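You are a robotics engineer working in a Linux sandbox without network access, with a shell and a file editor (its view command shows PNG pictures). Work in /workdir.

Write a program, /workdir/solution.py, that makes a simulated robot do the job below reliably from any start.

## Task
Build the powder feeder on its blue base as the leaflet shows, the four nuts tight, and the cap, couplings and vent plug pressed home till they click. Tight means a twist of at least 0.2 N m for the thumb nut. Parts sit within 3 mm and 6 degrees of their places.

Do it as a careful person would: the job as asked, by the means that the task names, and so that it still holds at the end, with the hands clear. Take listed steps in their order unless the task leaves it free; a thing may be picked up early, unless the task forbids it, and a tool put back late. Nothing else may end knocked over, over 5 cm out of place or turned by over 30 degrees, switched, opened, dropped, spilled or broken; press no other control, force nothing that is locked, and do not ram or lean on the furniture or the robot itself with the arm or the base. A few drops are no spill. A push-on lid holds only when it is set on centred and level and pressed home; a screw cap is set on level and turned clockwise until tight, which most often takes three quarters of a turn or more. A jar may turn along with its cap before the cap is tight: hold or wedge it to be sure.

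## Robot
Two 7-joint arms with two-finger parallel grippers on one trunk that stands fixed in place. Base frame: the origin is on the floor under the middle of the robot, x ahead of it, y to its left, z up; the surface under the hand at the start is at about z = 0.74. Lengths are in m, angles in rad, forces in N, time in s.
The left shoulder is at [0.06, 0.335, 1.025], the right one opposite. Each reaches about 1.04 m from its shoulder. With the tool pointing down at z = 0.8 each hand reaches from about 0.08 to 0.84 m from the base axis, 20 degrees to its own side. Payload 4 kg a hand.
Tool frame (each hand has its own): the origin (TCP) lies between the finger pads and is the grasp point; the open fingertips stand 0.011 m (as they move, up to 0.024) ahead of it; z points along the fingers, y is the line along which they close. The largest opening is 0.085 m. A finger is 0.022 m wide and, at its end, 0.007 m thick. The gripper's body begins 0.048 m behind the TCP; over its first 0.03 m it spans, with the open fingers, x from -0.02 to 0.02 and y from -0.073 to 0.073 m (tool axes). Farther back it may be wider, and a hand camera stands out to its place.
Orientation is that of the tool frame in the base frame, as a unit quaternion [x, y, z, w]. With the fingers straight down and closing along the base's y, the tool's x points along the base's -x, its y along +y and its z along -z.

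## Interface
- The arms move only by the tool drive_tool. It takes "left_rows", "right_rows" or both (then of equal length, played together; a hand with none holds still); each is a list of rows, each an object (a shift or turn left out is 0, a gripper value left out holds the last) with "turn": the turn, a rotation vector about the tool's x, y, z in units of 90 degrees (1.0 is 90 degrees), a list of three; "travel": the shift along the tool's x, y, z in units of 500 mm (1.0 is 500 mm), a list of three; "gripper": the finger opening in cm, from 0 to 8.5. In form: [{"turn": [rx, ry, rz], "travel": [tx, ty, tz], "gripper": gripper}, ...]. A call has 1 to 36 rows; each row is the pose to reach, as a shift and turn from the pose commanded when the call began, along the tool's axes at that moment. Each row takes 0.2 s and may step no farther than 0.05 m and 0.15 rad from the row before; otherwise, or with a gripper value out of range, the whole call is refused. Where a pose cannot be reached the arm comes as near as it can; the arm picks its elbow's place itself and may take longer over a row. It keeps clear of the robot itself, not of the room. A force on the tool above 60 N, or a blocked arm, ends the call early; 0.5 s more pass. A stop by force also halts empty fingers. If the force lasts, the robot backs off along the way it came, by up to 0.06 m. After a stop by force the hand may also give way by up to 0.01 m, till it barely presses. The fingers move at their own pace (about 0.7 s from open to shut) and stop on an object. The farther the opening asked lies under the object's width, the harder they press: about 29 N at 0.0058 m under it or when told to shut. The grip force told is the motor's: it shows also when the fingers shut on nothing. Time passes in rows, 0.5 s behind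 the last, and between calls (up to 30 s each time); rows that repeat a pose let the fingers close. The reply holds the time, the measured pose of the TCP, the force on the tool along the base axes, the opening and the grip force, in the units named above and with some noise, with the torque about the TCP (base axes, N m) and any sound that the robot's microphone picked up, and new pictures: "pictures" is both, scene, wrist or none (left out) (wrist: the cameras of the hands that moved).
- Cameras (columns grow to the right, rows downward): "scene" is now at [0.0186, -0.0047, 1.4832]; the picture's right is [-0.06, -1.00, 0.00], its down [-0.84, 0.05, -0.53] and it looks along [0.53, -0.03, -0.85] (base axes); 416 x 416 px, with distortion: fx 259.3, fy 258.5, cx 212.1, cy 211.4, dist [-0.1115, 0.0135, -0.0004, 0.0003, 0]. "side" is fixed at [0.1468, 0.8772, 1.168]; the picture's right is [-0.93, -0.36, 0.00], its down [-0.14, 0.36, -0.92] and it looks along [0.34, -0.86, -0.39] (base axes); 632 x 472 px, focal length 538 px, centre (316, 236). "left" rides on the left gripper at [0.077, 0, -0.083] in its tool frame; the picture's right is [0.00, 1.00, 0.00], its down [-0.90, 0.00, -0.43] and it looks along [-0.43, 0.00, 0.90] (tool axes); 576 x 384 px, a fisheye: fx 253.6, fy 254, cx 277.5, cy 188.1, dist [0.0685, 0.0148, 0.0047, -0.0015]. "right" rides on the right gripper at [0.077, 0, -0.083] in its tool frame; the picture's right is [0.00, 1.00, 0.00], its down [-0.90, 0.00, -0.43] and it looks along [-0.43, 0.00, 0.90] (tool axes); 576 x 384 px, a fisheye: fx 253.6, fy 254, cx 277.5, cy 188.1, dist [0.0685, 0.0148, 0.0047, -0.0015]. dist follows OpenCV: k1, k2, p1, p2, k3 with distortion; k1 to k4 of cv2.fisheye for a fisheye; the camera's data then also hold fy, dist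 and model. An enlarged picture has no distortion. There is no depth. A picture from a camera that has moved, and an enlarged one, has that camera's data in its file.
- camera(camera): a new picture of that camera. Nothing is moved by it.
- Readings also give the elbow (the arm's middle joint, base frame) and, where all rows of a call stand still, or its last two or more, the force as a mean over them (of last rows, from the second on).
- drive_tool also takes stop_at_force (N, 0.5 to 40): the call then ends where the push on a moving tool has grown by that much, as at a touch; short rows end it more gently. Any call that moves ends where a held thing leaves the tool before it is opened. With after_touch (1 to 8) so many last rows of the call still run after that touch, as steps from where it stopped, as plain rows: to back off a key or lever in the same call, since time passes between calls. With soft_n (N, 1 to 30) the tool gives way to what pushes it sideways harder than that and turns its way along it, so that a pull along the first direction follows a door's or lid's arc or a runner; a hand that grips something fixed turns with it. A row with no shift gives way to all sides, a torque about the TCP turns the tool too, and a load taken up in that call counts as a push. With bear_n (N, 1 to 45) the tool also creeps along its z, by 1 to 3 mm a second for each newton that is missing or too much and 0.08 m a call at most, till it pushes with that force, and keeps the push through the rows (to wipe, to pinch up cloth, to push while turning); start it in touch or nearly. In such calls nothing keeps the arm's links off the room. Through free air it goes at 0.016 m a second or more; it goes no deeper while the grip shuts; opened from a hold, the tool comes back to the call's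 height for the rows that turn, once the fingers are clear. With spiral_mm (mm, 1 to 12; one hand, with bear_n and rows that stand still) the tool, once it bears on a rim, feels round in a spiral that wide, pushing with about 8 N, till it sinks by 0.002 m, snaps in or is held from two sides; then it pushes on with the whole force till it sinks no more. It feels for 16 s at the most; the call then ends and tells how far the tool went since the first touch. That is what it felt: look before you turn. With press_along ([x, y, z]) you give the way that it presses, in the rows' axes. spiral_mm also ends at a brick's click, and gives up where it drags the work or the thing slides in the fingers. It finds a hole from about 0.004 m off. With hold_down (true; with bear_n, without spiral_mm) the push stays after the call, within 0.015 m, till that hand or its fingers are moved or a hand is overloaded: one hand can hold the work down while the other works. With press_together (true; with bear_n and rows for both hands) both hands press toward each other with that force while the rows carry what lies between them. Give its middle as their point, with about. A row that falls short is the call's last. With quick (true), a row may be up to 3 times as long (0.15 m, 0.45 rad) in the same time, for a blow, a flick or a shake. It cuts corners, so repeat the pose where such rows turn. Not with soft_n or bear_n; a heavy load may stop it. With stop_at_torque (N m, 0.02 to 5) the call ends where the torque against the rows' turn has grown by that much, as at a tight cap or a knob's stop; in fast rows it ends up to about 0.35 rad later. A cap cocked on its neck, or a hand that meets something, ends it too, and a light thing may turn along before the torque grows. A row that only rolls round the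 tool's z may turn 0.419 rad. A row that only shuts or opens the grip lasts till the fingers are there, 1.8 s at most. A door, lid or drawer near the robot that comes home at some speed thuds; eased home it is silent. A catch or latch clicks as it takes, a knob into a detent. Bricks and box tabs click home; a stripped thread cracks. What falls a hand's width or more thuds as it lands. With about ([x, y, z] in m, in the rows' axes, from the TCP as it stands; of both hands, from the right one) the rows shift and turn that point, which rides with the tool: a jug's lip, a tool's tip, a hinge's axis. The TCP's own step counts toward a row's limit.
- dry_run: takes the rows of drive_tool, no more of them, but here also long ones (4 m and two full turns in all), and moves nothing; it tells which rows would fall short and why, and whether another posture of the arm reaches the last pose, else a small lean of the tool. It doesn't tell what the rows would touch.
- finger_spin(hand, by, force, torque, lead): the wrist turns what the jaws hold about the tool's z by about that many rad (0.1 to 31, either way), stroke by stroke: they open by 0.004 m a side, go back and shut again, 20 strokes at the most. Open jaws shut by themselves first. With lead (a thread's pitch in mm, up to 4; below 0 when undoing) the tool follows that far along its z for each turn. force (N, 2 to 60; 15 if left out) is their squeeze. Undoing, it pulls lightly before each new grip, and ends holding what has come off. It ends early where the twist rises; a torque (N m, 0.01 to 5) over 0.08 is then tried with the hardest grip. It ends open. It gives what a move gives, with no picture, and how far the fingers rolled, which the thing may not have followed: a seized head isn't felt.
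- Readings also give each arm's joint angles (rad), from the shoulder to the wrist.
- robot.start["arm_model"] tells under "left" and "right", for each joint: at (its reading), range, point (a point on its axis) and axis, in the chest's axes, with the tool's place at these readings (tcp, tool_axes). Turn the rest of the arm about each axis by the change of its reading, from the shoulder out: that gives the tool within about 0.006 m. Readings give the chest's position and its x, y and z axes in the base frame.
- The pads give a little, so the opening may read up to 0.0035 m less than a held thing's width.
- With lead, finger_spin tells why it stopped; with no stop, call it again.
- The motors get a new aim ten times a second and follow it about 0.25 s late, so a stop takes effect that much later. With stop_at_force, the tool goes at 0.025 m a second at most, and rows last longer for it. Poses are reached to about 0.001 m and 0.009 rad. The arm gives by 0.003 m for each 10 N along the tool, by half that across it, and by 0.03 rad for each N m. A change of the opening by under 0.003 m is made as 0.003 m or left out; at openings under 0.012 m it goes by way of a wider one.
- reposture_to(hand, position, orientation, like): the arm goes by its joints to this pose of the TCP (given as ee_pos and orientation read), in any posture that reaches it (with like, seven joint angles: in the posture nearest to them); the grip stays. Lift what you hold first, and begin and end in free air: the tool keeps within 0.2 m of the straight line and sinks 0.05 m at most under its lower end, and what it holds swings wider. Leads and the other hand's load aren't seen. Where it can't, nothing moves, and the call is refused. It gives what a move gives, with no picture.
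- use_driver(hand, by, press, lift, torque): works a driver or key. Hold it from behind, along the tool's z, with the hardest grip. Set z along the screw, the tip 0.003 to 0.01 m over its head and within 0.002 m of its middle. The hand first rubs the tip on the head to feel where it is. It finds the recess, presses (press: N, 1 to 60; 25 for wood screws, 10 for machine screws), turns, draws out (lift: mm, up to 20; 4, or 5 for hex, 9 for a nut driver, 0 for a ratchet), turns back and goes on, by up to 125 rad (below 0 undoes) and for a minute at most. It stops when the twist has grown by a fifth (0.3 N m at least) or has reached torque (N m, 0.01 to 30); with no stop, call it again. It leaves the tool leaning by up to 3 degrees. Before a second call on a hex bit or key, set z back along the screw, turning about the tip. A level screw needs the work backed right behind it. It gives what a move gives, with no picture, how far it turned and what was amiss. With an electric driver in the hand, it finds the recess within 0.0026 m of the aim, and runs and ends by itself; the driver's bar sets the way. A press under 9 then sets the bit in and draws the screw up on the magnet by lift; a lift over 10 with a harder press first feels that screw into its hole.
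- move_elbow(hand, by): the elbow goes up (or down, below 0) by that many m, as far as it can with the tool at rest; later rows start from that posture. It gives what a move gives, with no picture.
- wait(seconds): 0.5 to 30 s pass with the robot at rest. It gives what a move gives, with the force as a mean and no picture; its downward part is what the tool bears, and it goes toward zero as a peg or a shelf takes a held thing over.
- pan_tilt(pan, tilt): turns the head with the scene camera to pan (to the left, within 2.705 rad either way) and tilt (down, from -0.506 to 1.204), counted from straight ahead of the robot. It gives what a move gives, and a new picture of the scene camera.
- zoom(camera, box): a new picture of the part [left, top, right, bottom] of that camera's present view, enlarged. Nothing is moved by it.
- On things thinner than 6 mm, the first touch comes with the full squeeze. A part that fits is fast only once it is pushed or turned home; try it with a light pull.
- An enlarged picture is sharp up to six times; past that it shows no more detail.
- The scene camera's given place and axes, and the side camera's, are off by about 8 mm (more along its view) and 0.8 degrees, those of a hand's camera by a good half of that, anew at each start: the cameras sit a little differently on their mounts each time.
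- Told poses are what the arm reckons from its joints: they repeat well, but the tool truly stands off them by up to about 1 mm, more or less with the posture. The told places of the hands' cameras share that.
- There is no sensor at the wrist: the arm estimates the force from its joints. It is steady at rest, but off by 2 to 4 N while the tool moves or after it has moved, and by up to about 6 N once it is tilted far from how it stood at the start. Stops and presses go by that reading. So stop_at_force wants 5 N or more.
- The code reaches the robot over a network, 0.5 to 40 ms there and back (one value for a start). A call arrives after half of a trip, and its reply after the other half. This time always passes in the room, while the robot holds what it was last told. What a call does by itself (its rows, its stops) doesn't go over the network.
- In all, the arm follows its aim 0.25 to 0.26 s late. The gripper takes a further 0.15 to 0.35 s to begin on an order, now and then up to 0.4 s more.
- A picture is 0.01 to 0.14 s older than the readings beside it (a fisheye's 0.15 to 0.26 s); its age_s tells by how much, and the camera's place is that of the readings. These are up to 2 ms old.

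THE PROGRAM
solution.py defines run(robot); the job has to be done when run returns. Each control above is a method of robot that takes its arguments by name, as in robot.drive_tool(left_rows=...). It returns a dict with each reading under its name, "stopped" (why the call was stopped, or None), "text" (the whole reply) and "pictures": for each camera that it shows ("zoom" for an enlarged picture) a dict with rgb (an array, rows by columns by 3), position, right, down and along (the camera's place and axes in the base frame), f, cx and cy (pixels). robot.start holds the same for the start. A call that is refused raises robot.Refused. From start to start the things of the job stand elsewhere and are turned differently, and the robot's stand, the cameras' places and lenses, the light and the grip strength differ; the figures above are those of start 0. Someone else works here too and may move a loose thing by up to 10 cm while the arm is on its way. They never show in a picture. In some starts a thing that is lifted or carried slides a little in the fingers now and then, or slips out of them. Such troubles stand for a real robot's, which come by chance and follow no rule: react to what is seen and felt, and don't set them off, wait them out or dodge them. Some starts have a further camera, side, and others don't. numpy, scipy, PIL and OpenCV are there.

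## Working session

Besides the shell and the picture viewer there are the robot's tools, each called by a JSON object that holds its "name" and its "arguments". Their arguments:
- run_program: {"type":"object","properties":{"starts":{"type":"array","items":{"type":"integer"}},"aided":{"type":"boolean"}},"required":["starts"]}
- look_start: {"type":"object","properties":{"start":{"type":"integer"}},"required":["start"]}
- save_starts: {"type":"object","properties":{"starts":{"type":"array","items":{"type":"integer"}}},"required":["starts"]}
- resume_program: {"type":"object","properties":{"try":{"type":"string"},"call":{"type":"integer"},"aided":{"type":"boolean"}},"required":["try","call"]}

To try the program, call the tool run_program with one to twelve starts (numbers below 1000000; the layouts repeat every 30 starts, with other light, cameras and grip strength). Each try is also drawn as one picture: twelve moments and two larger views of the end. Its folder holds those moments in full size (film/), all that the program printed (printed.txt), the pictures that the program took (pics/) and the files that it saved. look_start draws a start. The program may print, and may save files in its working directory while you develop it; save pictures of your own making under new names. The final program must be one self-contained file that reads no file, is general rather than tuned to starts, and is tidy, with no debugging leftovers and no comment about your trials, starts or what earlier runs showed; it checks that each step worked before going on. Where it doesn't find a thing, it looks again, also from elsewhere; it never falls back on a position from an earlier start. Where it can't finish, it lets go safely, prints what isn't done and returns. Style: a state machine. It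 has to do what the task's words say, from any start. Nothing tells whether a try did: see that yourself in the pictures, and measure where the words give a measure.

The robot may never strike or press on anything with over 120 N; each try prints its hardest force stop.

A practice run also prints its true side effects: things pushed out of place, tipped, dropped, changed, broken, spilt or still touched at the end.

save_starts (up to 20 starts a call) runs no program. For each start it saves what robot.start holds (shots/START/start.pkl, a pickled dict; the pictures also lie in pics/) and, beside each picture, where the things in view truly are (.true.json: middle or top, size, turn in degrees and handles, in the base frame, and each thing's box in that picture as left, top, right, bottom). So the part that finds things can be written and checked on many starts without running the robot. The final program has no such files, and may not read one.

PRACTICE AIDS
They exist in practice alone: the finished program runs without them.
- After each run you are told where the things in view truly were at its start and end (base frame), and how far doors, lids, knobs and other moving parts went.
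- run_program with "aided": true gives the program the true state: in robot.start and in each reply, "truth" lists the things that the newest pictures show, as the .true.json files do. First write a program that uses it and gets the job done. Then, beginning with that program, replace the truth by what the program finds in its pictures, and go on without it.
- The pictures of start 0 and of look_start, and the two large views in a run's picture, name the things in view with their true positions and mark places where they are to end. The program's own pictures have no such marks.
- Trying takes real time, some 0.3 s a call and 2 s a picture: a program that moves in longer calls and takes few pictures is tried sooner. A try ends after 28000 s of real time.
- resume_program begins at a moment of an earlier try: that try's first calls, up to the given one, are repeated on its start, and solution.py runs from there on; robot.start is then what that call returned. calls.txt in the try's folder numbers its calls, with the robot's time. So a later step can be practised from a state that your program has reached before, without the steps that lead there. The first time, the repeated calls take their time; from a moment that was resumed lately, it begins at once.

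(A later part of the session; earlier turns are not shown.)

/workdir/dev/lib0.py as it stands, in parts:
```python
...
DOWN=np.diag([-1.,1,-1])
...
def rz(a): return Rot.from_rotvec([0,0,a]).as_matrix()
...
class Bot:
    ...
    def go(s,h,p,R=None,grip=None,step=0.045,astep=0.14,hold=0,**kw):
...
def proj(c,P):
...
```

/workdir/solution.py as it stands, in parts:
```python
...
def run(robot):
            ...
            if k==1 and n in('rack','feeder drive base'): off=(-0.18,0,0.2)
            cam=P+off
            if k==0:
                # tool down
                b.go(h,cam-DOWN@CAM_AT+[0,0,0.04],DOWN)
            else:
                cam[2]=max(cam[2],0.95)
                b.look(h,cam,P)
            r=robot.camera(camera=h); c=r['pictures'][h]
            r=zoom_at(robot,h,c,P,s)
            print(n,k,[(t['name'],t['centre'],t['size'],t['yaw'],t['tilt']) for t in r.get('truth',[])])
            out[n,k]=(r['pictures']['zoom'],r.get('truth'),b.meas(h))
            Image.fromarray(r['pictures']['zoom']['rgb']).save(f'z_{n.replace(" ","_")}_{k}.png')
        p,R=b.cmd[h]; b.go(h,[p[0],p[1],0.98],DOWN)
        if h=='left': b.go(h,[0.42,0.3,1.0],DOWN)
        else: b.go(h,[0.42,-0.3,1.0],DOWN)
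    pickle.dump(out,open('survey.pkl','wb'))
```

View /tmp/m.png

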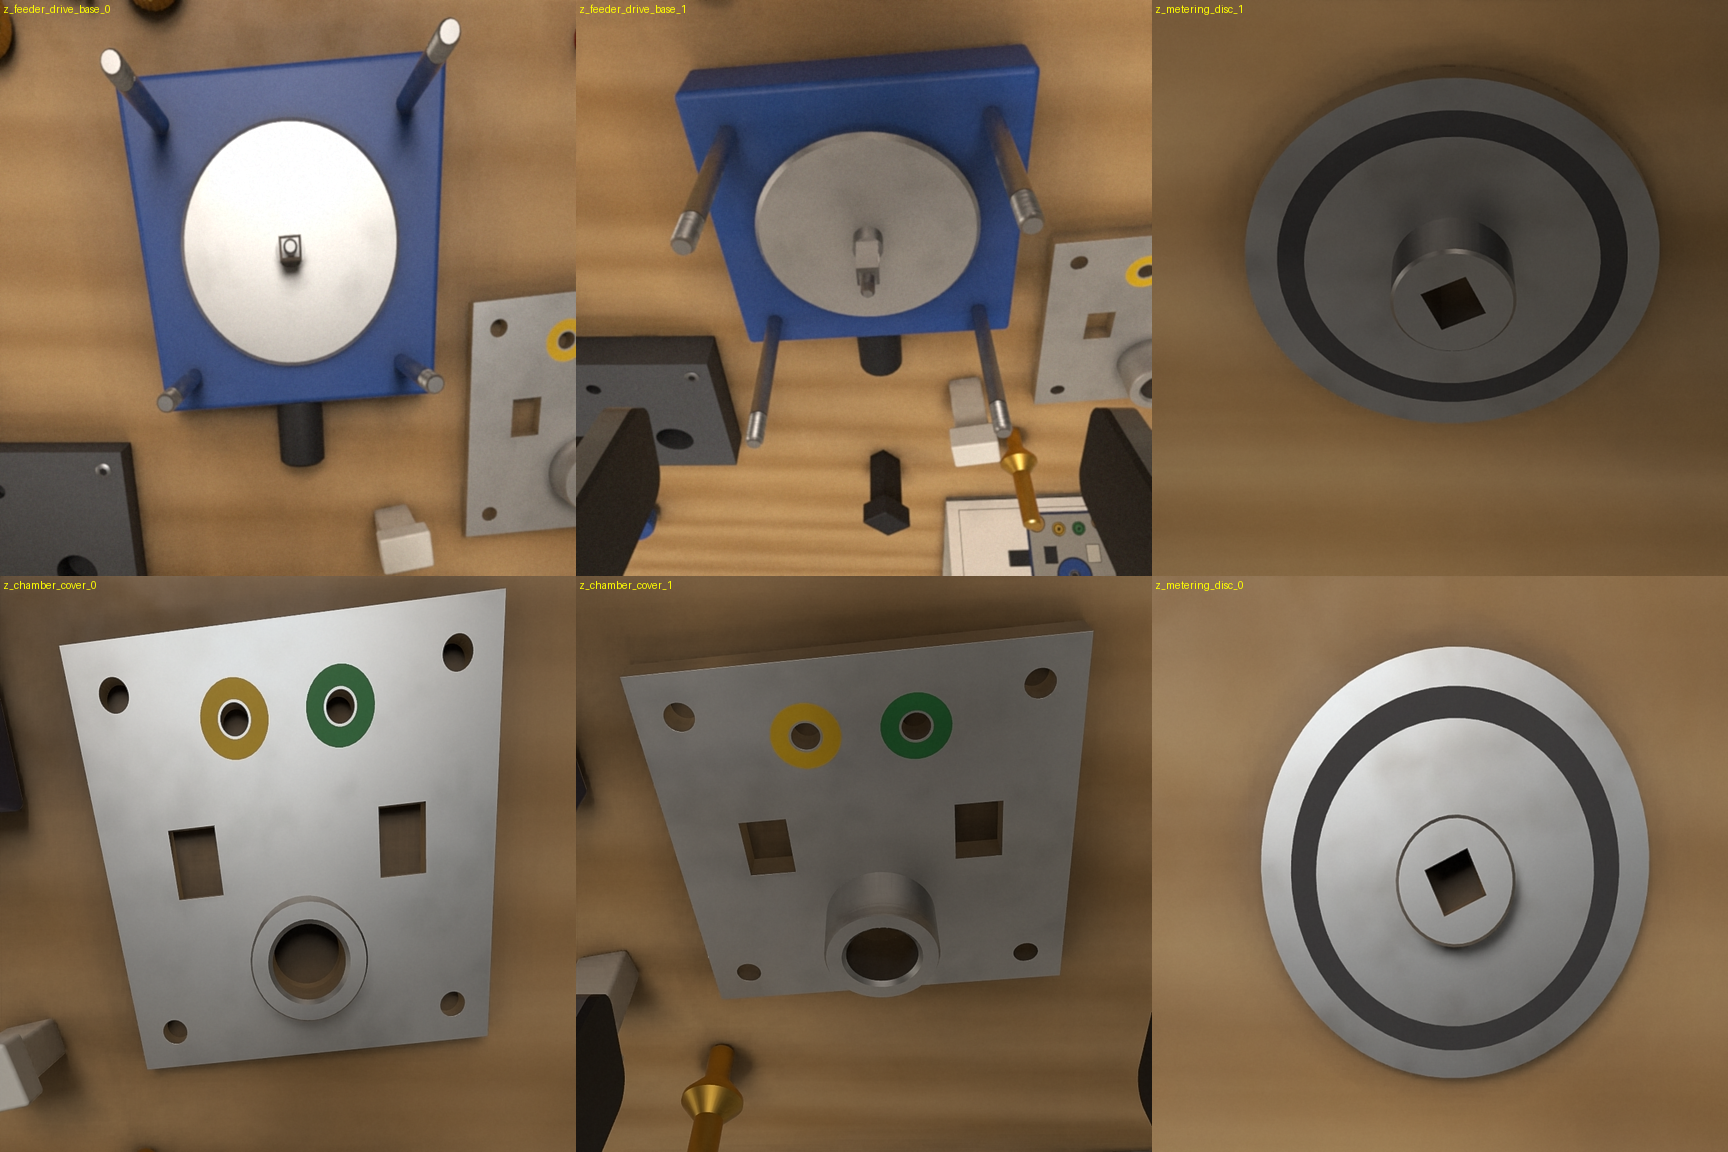

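View /tmp/m2.png

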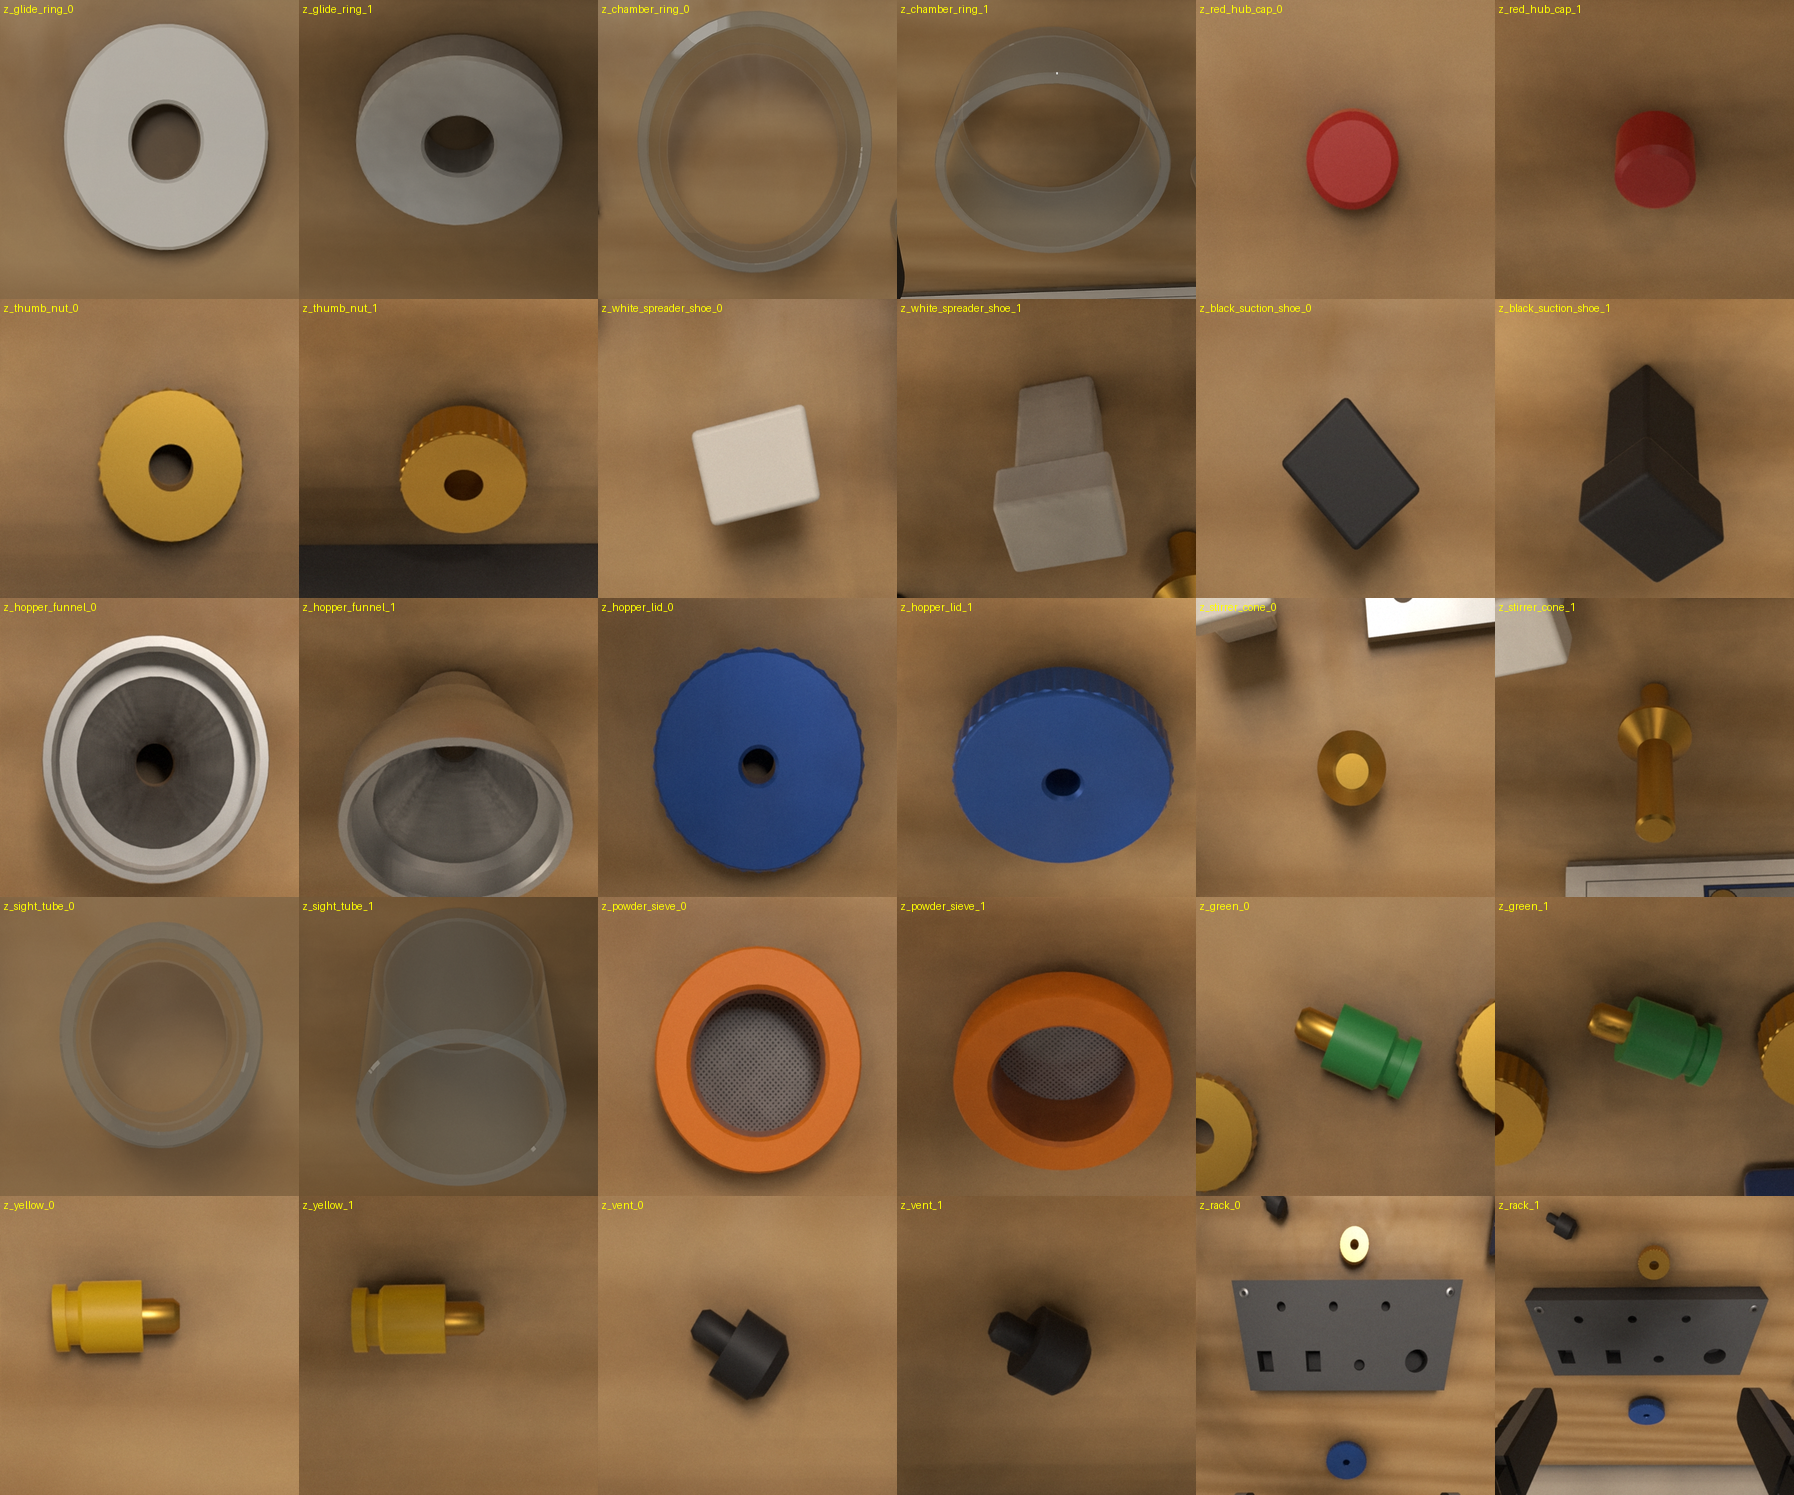

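```bash
cd /workdir; python3 - <<'E'
import json,glob,pickle,numpy as np,collections
A=collections.defaultdict(list)
for s in range(30):
    T={}
    for f in glob.glob(f'shots/{s}/pics/*.true.json'):
        for t in json.load(open(f))['things']:
            T[(t['name'],tuple(t['centre']))]=t
    b=[t for k,t in T.items() if 'base' in k[0]][0]
    c=[t for k,t in T.items() if 'cover' in k[0]][0]
    print(s,b['centre'][:2],b['yaw'],'cover',c['centre'][:2],c['yaw'],[ (t['name'],t['tilt'],t['size']) for t in T.values() if t['tilt']!=0])
    for t in T.values(): A[t['name']].append(t['centre']+[t['centre'][0]-b['centre'][0],t['centre'][1]-b['centre'][1]]+t['size'])
for n,a in A.items():
    a=np.array(a); print(n,len(a),a.min(0).round(3),a.max(0).round(3))
E
```

```text
0 [0.418, -0.099] 4.0 cover [0.484, 0.071] -84.0 []
1 [0.595, 0.018] -90.0 cover [0.467, 0.225] -92.0 []
2 [0.535, 0.082] -90.0 cover [0.433, 0.268] 96.0 []
3 [0.575, -0.072] -90.0 cover [0.493, 0.129] -84.0 []
4 [0.559, 0.129] 101.0 cover [0.47, 0.341] 121.0 [('black suction shoe', 85, [0.022, 0.028, 0.055])]
5 [0.61, 0.095] -92.0 cover [0.546, 0.289] 177.0 []
6 [0.554, -0.07] -91.0 cover [0.452, 0.126] 102.0 []
7 [0.455, -0.042] -1.0 cover [0.344, 0.213] -89.0 []
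8 [0.585, -0.068] -90.0 cover [0.476, 0.138] 22.0 []
9 [0.384, 0.112] 94.0 cover [0.299, 0.303] -81.0 []
10 [0.611, 0.042] -92.0 cover [0.457, 0.255] -107.0 []
11 [0.484, -0.057] 101.0 cover [0.293, 0.073] -92.0 []
12 [0.403, 0.16] 24.0 cover [0.315, 0.355] 4.0 []
13 [0.504, 0.006] -172.0 cover [0.346, 0.259] -83.0 []
14 [0.643, 0.094] 96.0 cover [0.477, 0.298] 175.0 []
15 [0.497, -0.001] -95.0 cover [0.339, 0.227] 0.0 []
16 [0.46, 0.055] 116.0 cover [0.402, 0.316] -97.0 []
17 [0.659, 0.064] -19.0 cover [0.412, 0.231] -179.0 []
18 [0.602, -0.048] -81.0 cover [0.467, 0.203] -86.0 []
19 [0.366, 0.022] 93.0 cover [0.412, 0.23] -77.0 []
20 [0.464, 0.129] -83.0 cover [0.383, 0.415] -164.0 []
21 [0.635, -0.01] -92.0 cover [0.508, 0.184] -76.0 [('hopper funnel', 68, [0.058, 0.058, 0.056])]
22 [0.632, 0.131] -89.0 cover [0.497, 0.384] -90.0 []
23 [0.536, 0.035] -101.0 cover [0.36, 0.254] 35.0 []
24 [0.633, -0.047] -93.0 cover [0.52, 0.16] -44.0 []
25 [0.535, 0.132] -90.0 cover [0.459, 0.34] -110.0 []
26 [0.664, 0.123] -2.0 cover [0.364, 0.284] 96.0 []
27 [0.492, 0.07] -175.0 cover [0.329, 0.255] -66.0 []
28 [0.538, 0.031] 3.0 cover [0.456, 0.238] 14.0 []
29 [0.478, 0.096] -155.0 cover [0.471, 0.294] -82.0 []
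feeder drive base 30 [ 0.366 -0.099  0.793  0.     0.     0.18   0.144  0.107] [0.664 0.16  0.793 0.    0.    0.18  0.144 0.107]
glide ring 30 [ 0.333  0.092  0.745 -0.215 -0.031  0.044  0.044  0.01 ] [0.779 0.56  0.745 0.261 0.489 0.044 0.044 0.01 ]
metering disc 30 [ 0.256  0.1    0.749 -0.242  0.094  0.092  0.092  0.019] [0.642 0.637 0.749 0.107 0.508 0.092 0.092 0.019]
chamber ring 30 [ 0.496  0.132  0.766 -0.101  0.164  0.116  0.116  0.052] [0.75  0.369 0.766 0.246 0.346 0.116 0.116 0.052]
chamber cover 30 [ 0.293  0.071  0.756 -0.3    0.13   0.136  0.136  0.032] [0.546 0.415 0.756 0.066 0.286 0.136 0.136 0.032]
white spreader shoe 30 [ 0.265 -0.381  0.767 -0.338 -0.416  0.022  0.028  0.055] [0.82  0.111 0.767 0.342 0.069 0.022 0.028 0.055]
black suction shoe 30 [ 0.295 -0.507  0.753 -0.209 -0.446  0.022  0.028  0.055] [0.849 0.057 0.767 0.333 0.01  0.022 0.028 0.055]
hopper funnel 30 [ 0.27  -0.536  0.761 -0.222 -0.47   0.058  0.058  0.056] [0.831 0.138 0.773 0.348 0.11  0.058 0.058 0.056]
stirrer cone 30 [ 0.262 -0.339  0.776 -0.222 -0.419  0.026  0.026  0.073] [0.772 0.159 0.776 0.287 0.116 0.026 0.026 0.073]
sight tube 30 [ 0.233 -0.005  0.768 -0.17   0.067  0.05   0.05   0.056] [0.732 0.623 0.768 0.163 0.528 0.05  0.05  0.056]
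powder sieve 30 [ 0.294 -0.513  0.75  -0.211 -0.445  0.052  0.052  0.02 ] [0.921 0.198 0.75  0.292 0.066 0.052 0.052 0.02 ]
hopper lid 30 [ 0.272 -0.538  0.75  -0.345 -0.49   0.056  0.056  0.02 ] [0.824 0.003 0.75  0.301 0.004 0.056 0.056 0.02 ]
red hub cap 30 [ 0.286 -0.401  0.747 -0.226 -0.418  0.018  0.018  0.014] [0.838 0.282 0.747 0.237 0.186 0.018 0.018 0.014]
thumb nut 90 [ 0.244 -0.486  0.747 -0.363 -0.482  0.028  0.028  0.015] [0.747 0.308 0.747 0.329 0.176 0.028 0.028 0.015]
```

```bash
cd /workdir; cat > dev/ortho.py <<'E'
import sys,pickle,numpy as np,cv2
sys.path.insert(0,'/workdir/dev')
from lib0 import *
def ortho(c,z=0.75,x=(0.2,0.9),y=(-0.7,0.7),res=0.002):
    X,Y=np.meshgrid(np.arange(x[1],x[0],-res),np.arange(y[1],y[0],-res),indexing='ij')
    u=proj(c,np.stack([X.ravel(),Y.ravel(),np.full(X.size,z)],1)).reshape(*X.shape,2).astype(np.float32)
    return cv2.remap(c['rgb'],u[...,0]-.5,u[...,1]-.5,cv2.INTER_CUBIC)
if __name__=='__main__':
    ims=[]
    for s in range(12,30):
        d=pickle.load(open(f'shots/{s}/start.pkl','rb'))
        im=ortho(d['pictures']['scene'],res=0.0025); cv2.putText(im,str(s),(5,20),0,.7,(255,255,0),2); ims.append(im)
    Image.fromarray(np.vstack([np.hstack(ims[i:i+3]) for i in range(0,18,3)])).save('/tmp/m.png')
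E
python3 dev/ortho.py
```

```text
(no output)
```

View /tmp/m.png

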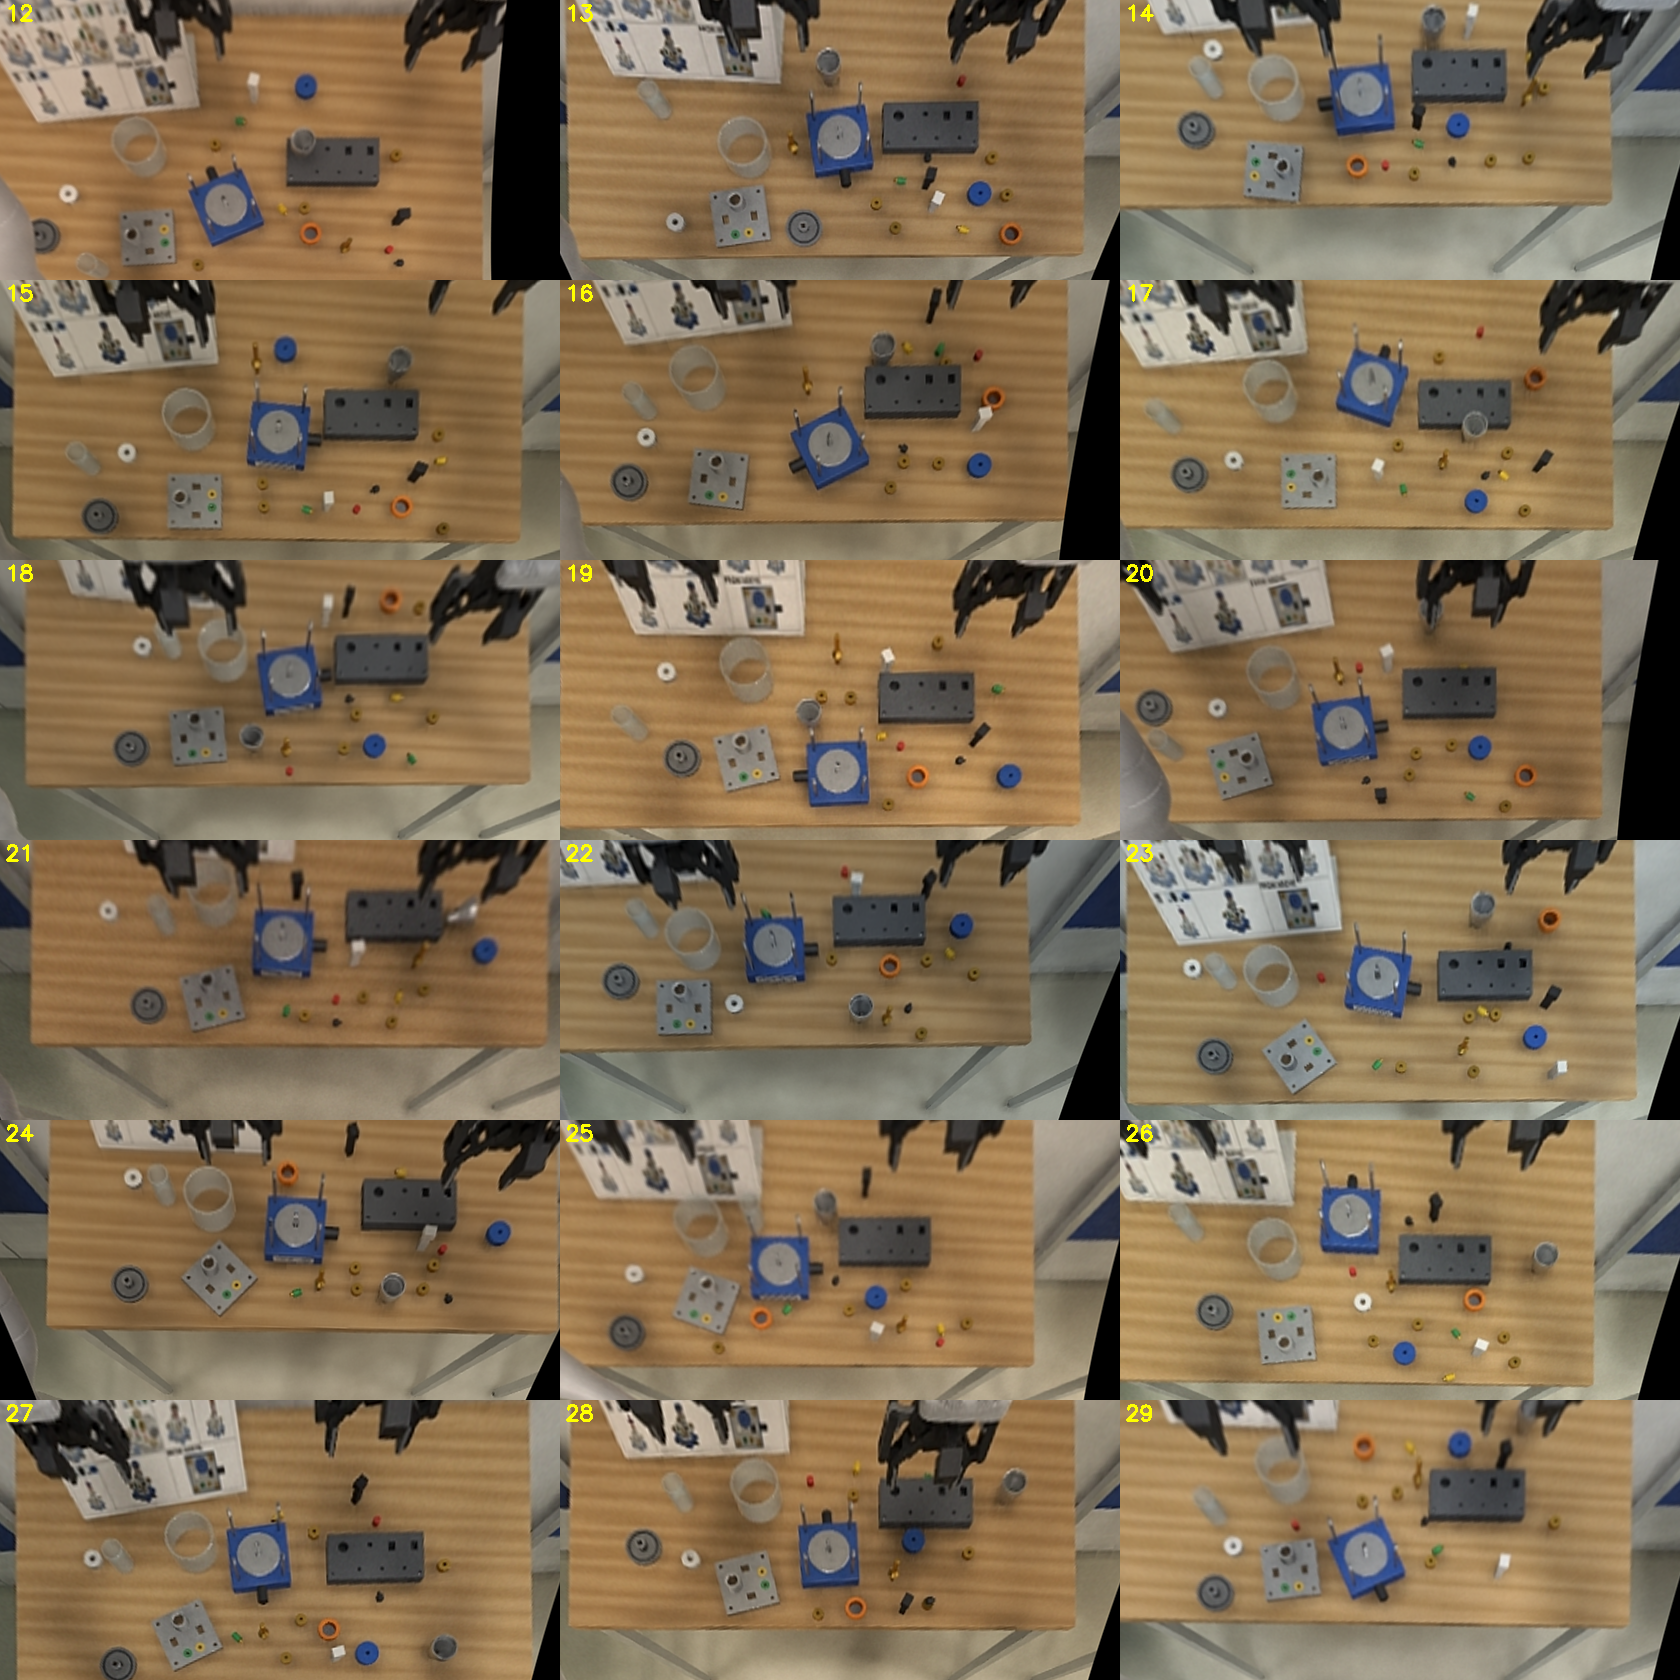

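```bash
cd /workdir
cat dev/lib0.py > solution.py; cat >> solution.py <<'E'
import pickle
def zoom_at(robot,cam,c,P,half):
    u=proj(c,P)[0]; d=np.linalg.norm(np.array(P)-c['position']); h=half/d*c['f']
    W,H=c['rgb'].shape[1],c['rgb'].shape[0]
    box=[max(0,u[0]-h),max(0,u[1]-h),min(W,u[0]+h),min(H,u[1]+h)]
    return robot.zoom(camera=cam,box=[int(x) for x in box])
def err(b,h,r):
    p=np.array(r[h+'_ee_pos']);R=Rot.from_quat(r[h+'_orientation']).as_matrix()
    return ((p-b.cmd[h][0])*1000).round(1),(Rot.from_matrix(R@b.cmd[h][1].T).as_rotvec()*1000).round(0),r[h+'_wrist_force']
def run(robot):
    b=Bot(robot); out=[]
    B=np.array([0.400,-0.100,0.78]); C=np.array([0.484,0.071,0.75])
    b.go('left',[0.42,0.45,1.04])
    for h in ('right','left'):
        for tgt,name,half,z in ((B,'base',0.11,0.93),(C,'cover',0.10,0.87)):
            poses=[(0,0,0,0),(0,0,0,40),(0,0,0,80),(0,0,0,120),(0,0,0,160),(0,0,0.06,160),(0.04,0,0.03,90),(-0.04,0,0.03,90),(0,0.04,0.03,90),(0,-0.04,0.03,90),(0,0,0.06,0)]
            for dx,dy,dz,a in poses:
                sg=-1
                R=rz(np.radians(a)*(1 if h=='left' else 1))@DOWN
                p=np.array([tgt[0]+dx,tgt[1]+dy,z+dz])+R@np.array([-0.02,0,0])
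                r=b.go(h,p,R)
                e1=err(b,h,r)
                r=robot.wait(seconds=0.5); e2=err(b,h,r)
                r=robot.camera(camera=h); c=r['pictures'][h]
                r2=zoom_at(robot,h,c,tgt,half)
                print(h,name,a,e1,e2,b.last[h+'_joint angles'],b.last['stopped'],[l for l in b.last['text'].split('\n') if 'allow' in l])
                out.append(dict(h=h,name=name,wide=c,zoom=r2['pictures']['zoom'],r={k:v for k,v in r2.items() if k!='pictures'},w={k:v for k,v in r.items() if k!='pictures'}))
        p,R=b.cmd[h]
        for d in (0.0002,0.0002,0.0002,0.0005,0.0005,-0.0003,-0.0003,-0.001):
            p=p+np.array([d,d,d]); r=b.go(h,p,R); print('step',d,err(b,h,r))
        for g in (0.085,0.05,0.028,0.016,0.0):
            r=b.go(h,None,grip=g); r=robot.wait(seconds=0.5)
            print(g,r[h+'_grip_width'],r[h+'_grasp_force'])
            r2=robot.zoom(camera=h,box=[150,130,404,384])
            out.append(dict(h=h,name='fingers',g=r[h+'_grip_width'],zoom=r2['pictures']['zoom'],r=r))
        b.go(h,[0.42,0.45 if h=='left' else -0.4,1.04],grip=0.085)
    print(r2.keys(), r2['text'])
    pickle.dump(out,open('calib.pkl','wb'))
E
```

```text
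(no output)
```

{"name": "run_program", "arguments": {"starts": [0]}}

```text
start 0: the program crashed; ended at 35 s after 49 calls; force stops 0; side effects: none; picture: runs/006_start0/film.png
truly, at the start (base frame, m): feeder drive base middle [0.418, -0.099, 0.793], turned 4.0 degrees; glide ring middle [0.378, 0.251, 0.745], turned 87.0 degrees; metering disc middle [0.336, 0.384, 0.749], turned -155.0 degrees; chamber ring middle [0.514, 0.247, 0.766], turned 96.0 degrees; chamber cover middle [0.484, 0.071, 0.756], turned -84.0 degrees; white spreader shoe middle [0.549, -0.036, 0.767], turned 12.0 degrees; black suction shoe middle [0.638, -0.089, 0.767], turned 132.0 degrees; hopper funnel middle [0.579, -0.536, 0.768], turned 176.0 degrees; stirrer cone middle [0.603, 0.004, 0.776], turned -147.0 degrees; sight tube middle [0.547, 0.363, 0.768], turned -105.0 degrees; powder sieve middle [0.457, -0.507, 0.75], turned -44.0 degrees; hopper lid middle [0.711, -0.313, 0.75], turned 27.0 degrees; red hub cap middle [0.31, 0.04, 0.747], turned -86.0 degrees; thumb nut middle [0.47, -0.305, 0.747], turned -135.0 degrees; thumb nut middle [0.307, -0.241, 0.747], turned 141.0 degrees; thumb nut middle [0.289, -0.161, 0.747], turned -4.0 degrees
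truly, at the end (base frame, m): feeder drive base middle [0.418, -0.099, 0.793], turned 4.0 degrees; glide ring middle [0.378, 0.251, 0.745], turned 87.0 degrees; metering disc middle [0.336, 0.384, 0.749], turned -155.0 degrees; chamber ring middle [0.514, 0.247, 0.766], turned 96.0 degrees; chamber cover middle [0.484, 0.071, 0.756], turned -84.0 degrees; white spreader shoe middle [0.549, -0.036, 0.767], turned 12.0 degrees; black suction shoe middle [0.638, -0.089, 0.767], turned 132.0 degrees; hopper funnel middle [0.579, -0.536, 0.768], turned 176.0 degrees; stirrer cone middle [0.603, 0.004, 0.776], turned -147.0 degrees; sight tube middle [0.547, 0.363, 0.768], turned -105.0 degrees; powder sieve middle [0.457, -0.507, 0.75], turned -44.0 degrees; hopper lid middle [0.711, -0.313, 0.75], turned 27.0 degrees; red hub cap middle [0.31, 0.04, 0.747], turned -86.0 degrees; thumb nut middle [0.47, -0.305, 0.747], turned -135.0 degrees; thumb nut middle [0.307, -0.241, 0.747], turned 141.0 degrees; thumb nut middle [0.289, -0.161, 0.747], turned -4.0 degrees
 -1.012e+03]), [-0.6, -0.5, -0.7]) (array([ 10.7,  11. , -40.8]), array([ 1.000e+00, -4.000e+00, -1.014e+03]), [-1.4, 0.4, 0.2]) [0.002, 1.388, -2.108, 1.74, 1.272, 2.058, 3.054] None ["right joints allow a turn about the tool's z of: [6.283, 0.0]"]
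right base 90 (array([ -6.8, -43.8, -40.9]), array([    3.,    -9., -1008.]), [-0.5, 0.4, 1.2]) (array([ -6.7, -43.8, -40.8]), array([    6.,    -9., -1008.]), [-0.4, 0.4, 1.1]) [-0.241, 1.189, -1.77, 1.752, 1.168, 1.684, 2.133] None ["right joints allow a turn about the tool's z of: [6.283, -1.047]"]
right base 90 (array([ 31.5,  23.8, -41.4]), array([    3.,    -9., -1011.]), [0.0, -1.6, 0.7]) (array([ 31.5,  23.9, -41.4]), array([    4.,    -7., -1011.]), [0.2, -1.1, 0.7]) [-0.056, 1.157, -1.724, 1.738, 1.145, 1.648, 1.97] None ["right joints allow a turn about the tool's z of: [6.283, -1.222]"]
right base 90 (array([ 46.9, -29.1, -40.4]), array([    3.,    -3., -1011.]), [-2.1, 1.2, -0.1]) (array([ 46.5, -29. , -40.2]), array([    4.,    -7., -1011.]), [-2.4, 1.2, 0.0]) [-0.099, 1.192, -1.714, 1.609, 1.187, 1.686, 2.142] None ["right joints allow a turn about the tool's z of: [6.283, -1.047]"]
right base 90 (array([-21.2,   8. , -40.7]), array([    9.,   -12., -1011.]), [0.2, 0.7, 0.9]) (array([-21. ,   8.3, -41.1]), array([    4.,    -7., -1011.]), [-0.4, 1.3, 0.7]) [-0.208, 1.147, -1.791, 1.883, 1.115, 1.634, 1.963] None ["right joints allow a turn about the tool's z of: [6.109, -1.222]"]
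right base 0 (array([-14.3, -18.1, -40.6]), array([    2.,    -8., -1012.]), [-1.5, 1.3, -0.6]) (array([-14.6, -18.1, -40.9]), array([    2.,    -8., -1009.]), [-1.5, 1.3, -0.6]) [-0.272, 0.869, -1.536, 1.765, 0.89, 1.421, 0.703] None ["right joints allow a turn about the tool's z of: [4.538, -2.618]"]
Traceback (most recent call last):
  File "solution.py", line 79, in run
    r2=zoom_at(robot,h,c,tgt,half)
  File "solution.py", line 60, in zoom_at
    return robot.zoom(camera=cam,box=[int(x) for x in box])
           ~~~~~~~~~~^^^^^^^^^^^^^^^^^^^^^^^^^^^^^^^^^^^^^^
Refused: the box must be [left, top, right, bottom]
```

```bash
cd /workdir; sed 's/array//g; s/  */ /g' runs/006*/printed.txt | cut -c1-250 | awk 'NR<=38 || (NR>46 && NR<50)'
```

```text
right base 0 (([ 0.6, -0.6, 0.5]), ([ 2., -2., 4.]), [-1.1, -1.1, 0.0]) (([ 0.6, -0.7, 0.1]), ([ 2., -2., 4.]), [-0.9, -0.9, -0.3]) [-0.162, 0.723, -1.211, 1.726, 0.721, 1.215, 1.904] None ["right joints allow a turn about the tool's z of: [6.283, -1
right base 40 (([0.4, 0. , 0.2]), ([-3., 1., 2.]), [-0.8, -1.5, -0.1]) (([ 0.5, -0.2, 0.2]), ([-2., -1., -2.]), [-0.9, -1.4, -0.1]) [-0.157, 0.84, -1.37, 1.71, 0.85, 1.332, 2.456] None ["right joints allow a turn about the tool's z of: [6.283, -0.873
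right base 80 (([-0.1, -0.6, 0.2]), ([ 3., -0., 3.]), [1.0, -0.1, -0.3]) (([ 0.1, -0.6, 0.3]), ([ 3., -3., 0.]), [0.9, -0.2, -0.2]) [-0.155, 0.935, -1.511, 1.733, 0.948, 1.424, 3.028] None ["right joints allow a turn about the tool's z of: [6.283, -0
right base 120 (([ 4.9, 0.1, -0.3]), ([ -1., -2., -315.]), [0.1, -0.3, 1.7]) (([ 5. , 0.1, -0.1]), ([ -2., -3., -315.]), [0.0, -0.2, 1.7]) [-0.003, 1.429, -2.094, 1.763, 1.307, 2.051, 3.058] None ["right joints allow a turn about the tool's z of: [6.
right base 160 (([12.8, 10.8, -0.1]), ([-1.000e+00, -4.000e+00, -1.006e+03]), [0.1, -0.2, 0.6]) (([12.9, 10.7, -0.1]), ([-1.000e+00, -4.000e+00, -1.006e+03]), [0.1, -0.2, 0.5]) [-0.002, 1.429, -2.094, 1.765, 1.306, 2.051, 3.063] None ["right joints a
right base 160 (([ 9.6, 11.2, -40.8]), ([ 1.000e+00, -4.000e+00, -1.012e+03]), [-0.6, -0.5, -0.7]) (([ 10.7, 11. , -40.8]), ([ 1.000e+00, -4.000e+00, -1.014e+03]), [-1.4, 0.4, 0.2]) [0.002, 1.388, -2.108, 1.74, 1.272, 2.058, 3.054] None ["right joint
right base 90 (([ -6.8, -43.8, -40.9]), ([ 3., -9., -1008.]), [-0.5, 0.4, 1.2]) (([ -6.7, -43.8, -40.8]), ([ 6., -9., -1008.]), [-0.4, 0.4, 1.1]) [-0.241, 1.189, -1.77, 1.752, 1.168, 1.684, 2.133] None ["right joints allow a turn about the tool's z o
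right base 90 (([ 31.5, 23.8, -41.4]), ([ 3., -9., -1011.]), [0.0, -1.6, 0.7]) (([ 31.5, 23.9, -41.4]), ([ 4., -7., -1011.]), [0.2, -1.1, 0.7]) [-0.056, 1.157, -1.724, 1.738, 1.145, 1.648, 1.97] None ["right joints allow a turn about the tool's z of:
right base 90 (([ 46.9, -29.1, -40.4]), ([ 3., -3., -1011.]), [-2.1, 1.2, -0.1]) (([ 46.5, -29. , -40.2]), ([ 4., -7., -1011.]), [-2.4, 1.2, 0.0]) [-0.099, 1.192, -1.714, 1.609, 1.187, 1.686, 2.142] None ["right joints allow a turn about the tool's z
right base 90 (([-21.2, 8. , -40.7]), ([ 9., -12., -1011.]), [0.2, 0.7, 0.9]) (([-21. , 8.3, -41.1]), ([ 4., -7., -1011.]), [-0.4, 1.3, 0.7]) [-0.208, 1.147, -1.791, 1.883, 1.115, 1.634, 1.963] None ["right joints allow a turn about the tool's z of: 
right base 0 (([-14.3, -18.1, -40.6]), ([ 2., -8., -1012.]), [-1.5, 1.3, -0.6]) (([-14.6, -18.1, -40.9]), ([ 2., -8., -1009.]), [-1.5, 1.3, -0.6]) [-0.272, 0.869, -1.536, 1.765, 0.89, 1.421, 0.703] None ["right joints allow a turn about the tool's z 
Traceback (most recent call last):
 File "solution.py", line 79, in run
 r2=zoom_at(robot,h,c,tgt,half)
 File "solution.py", line 60, in zoom_at
 return robot.zoom(camera=cam,box=[int(x) for x in box])
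 ~~~~~~~~~~^^^^^^^^^^^^^^^^^^^^^^^^^^^^^^^^^^^^^^
Refused: the box must be [left, top, right, bottom]
```

```bash
cd /workdir
python3 - <<'E'
s=open('solution.py').read()
s=s.replace("(1 if h=='left' else 1)","(1 if h=='left' else -1)")
s=s.replace("print(h,name,a,e1,e2,b.last[h+'_joint angles'],b.last['stopped'],[l for l in b.last['text'].split('\\n') if 'allow' in l])","print(h,name,a,e1[:2],e2[:2],b.last[h+'_joint angles'],file=LOG)")
s=s.replace("import pickle","import pickle\nLOG=open('log.txt','w',buffering=1)")
s=s.replace("print('step',d,err(b,h,r))","print('step',d,err(b,h,r),file=LOG)")
s=s.replace("print(r2.keys(), r2['text'])","print(r2.keys(), r2['text'],file=LOG)")
s=s.replace("b.go(h,[0.42,0.45 if h=='left' else -0.4,1.04],grip=0.085)","b.go(h,[0.42,0.45 if h=='left' else -0.4,1.04],grip=0.085)")
s=s.replace("b.go('left',[0.42,0.45,1.04])","b.go('left',[0.42,0.45,1.04],rz(0.8)@DOWN)")
s=s.replace("poses=[(0,0,0,0),(0,0,0,40),(0,0,0,80),(0,0,0,120),(0,0,0,160),(0,0,0.06,160),","poses=[(0,0,0,0),(0,0,0,60),(0,0,0,120),(0,0,0,180),(0,0,0,240),(0,0,0.06,180),")
open('solution.py','w').write(s)
E
```

```text
(no output)
```

{"name": "run_program", "arguments": {"starts": [0]}}

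```text
start 0: the program ran to its end; ended at 175 s after 225 calls; force stops 0; side effects: none; picture: runs/007_start0/film.png
truly, at the start (base frame, m): feeder drive base middle [0.418, -0.099, 0.793], turned 4.0 degrees; glide ring middle [0.378, 0.251, 0.745], turned 87.0 degrees; metering disc middle [0.336, 0.384, 0.749], turned -155.0 degrees; chamber ring middle [0.514, 0.247, 0.766], turned 96.0 degrees; chamber cover middle [0.484, 0.071, 0.756], turned -84.0 degrees; white spreader shoe middle [0.549, -0.036, 0.767], turned 12.0 degrees; black suction shoe middle [0.638, -0.089, 0.767], turned 132.0 degrees; hopper funnel middle [0.579, -0.536, 0.768], turned 176.0 degrees; stirrer cone middle [0.603, 0.004, 0.776], turned -147.0 degrees; sight tube middle [0.547, 0.363, 0.768], turned -105.0 degrees; powder sieve middle [0.457, -0.507, 0.75], turned -44.0 degrees; hopper lid middle [0.711, -0.313, 0.75], turned 27.0 degrees; red hub cap middle [0.31, 0.04, 0.747], turned -86.0 degrees; thumb nut middle [0.47, -0.305, 0.747], turned -135.0 degrees; thumb nut middle [0.307, -0.241, 0.747], turned 141.0 degrees; thumb nut middle [0.289, -0.161, 0.747], turned -4.0 degrees
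truly, at the end (base frame, m): feeder drive base middle [0.418, -0.099, 0.793], turned 4.0 degrees; glide ring middle [0.378, 0.251, 0.745], turned 87.0 degrees; metering disc middle [0.336, 0.384, 0.749], turned -155.0 degrees; chamber ring middle [0.514, 0.247, 0.766], turned 96.0 degrees; chamber cover middle [0.484, 0.071, 0.756], turned -84.0 degrees; white spreader shoe middle [0.549, -0.036, 0.767], turned 12.0 degrees; black suction shoe middle [0.638, -0.089, 0.767], turned 132.0 degrees; hopper funnel middle [0.579, -0.536, 0.768], turned 176.0 degrees; stirrer cone middle [0.603, 0.004, 0.776], turned -147.0 degrees; sight tube middle [0.547, 0.363, 0.768], turned -105.0 degrees; powder sieve middle [0.457, -0.507, 0.75], turned -44.0 degrees; hopper lid middle [0.711, -0.313, 0.75], turned 27.0 degrees; red hub cap middle [0.31, 0.04, 0.747], turned -86.0 degrees; thumb nut middle [0.47, -0.305, 0.747], turned -135.0 degrees; thumb nut middle [0.307, -0.241, 0.747], turned 141.0 degrees; thumb nut middle [0.289, -0.161, 0.747], turned -4.0 degrees
0.085 0.0852 0.1
0.05 0.0504 0.1
0.028 0.0284 0.0
0.016 0.0164 0.1
0.0 0.0 21.7
0.085 0.0852 0.0
0.05 0.0504 0.0
0.028 0.0284 0.2
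0.016 0.0164 0.1
0.0 0.0 20.8
```

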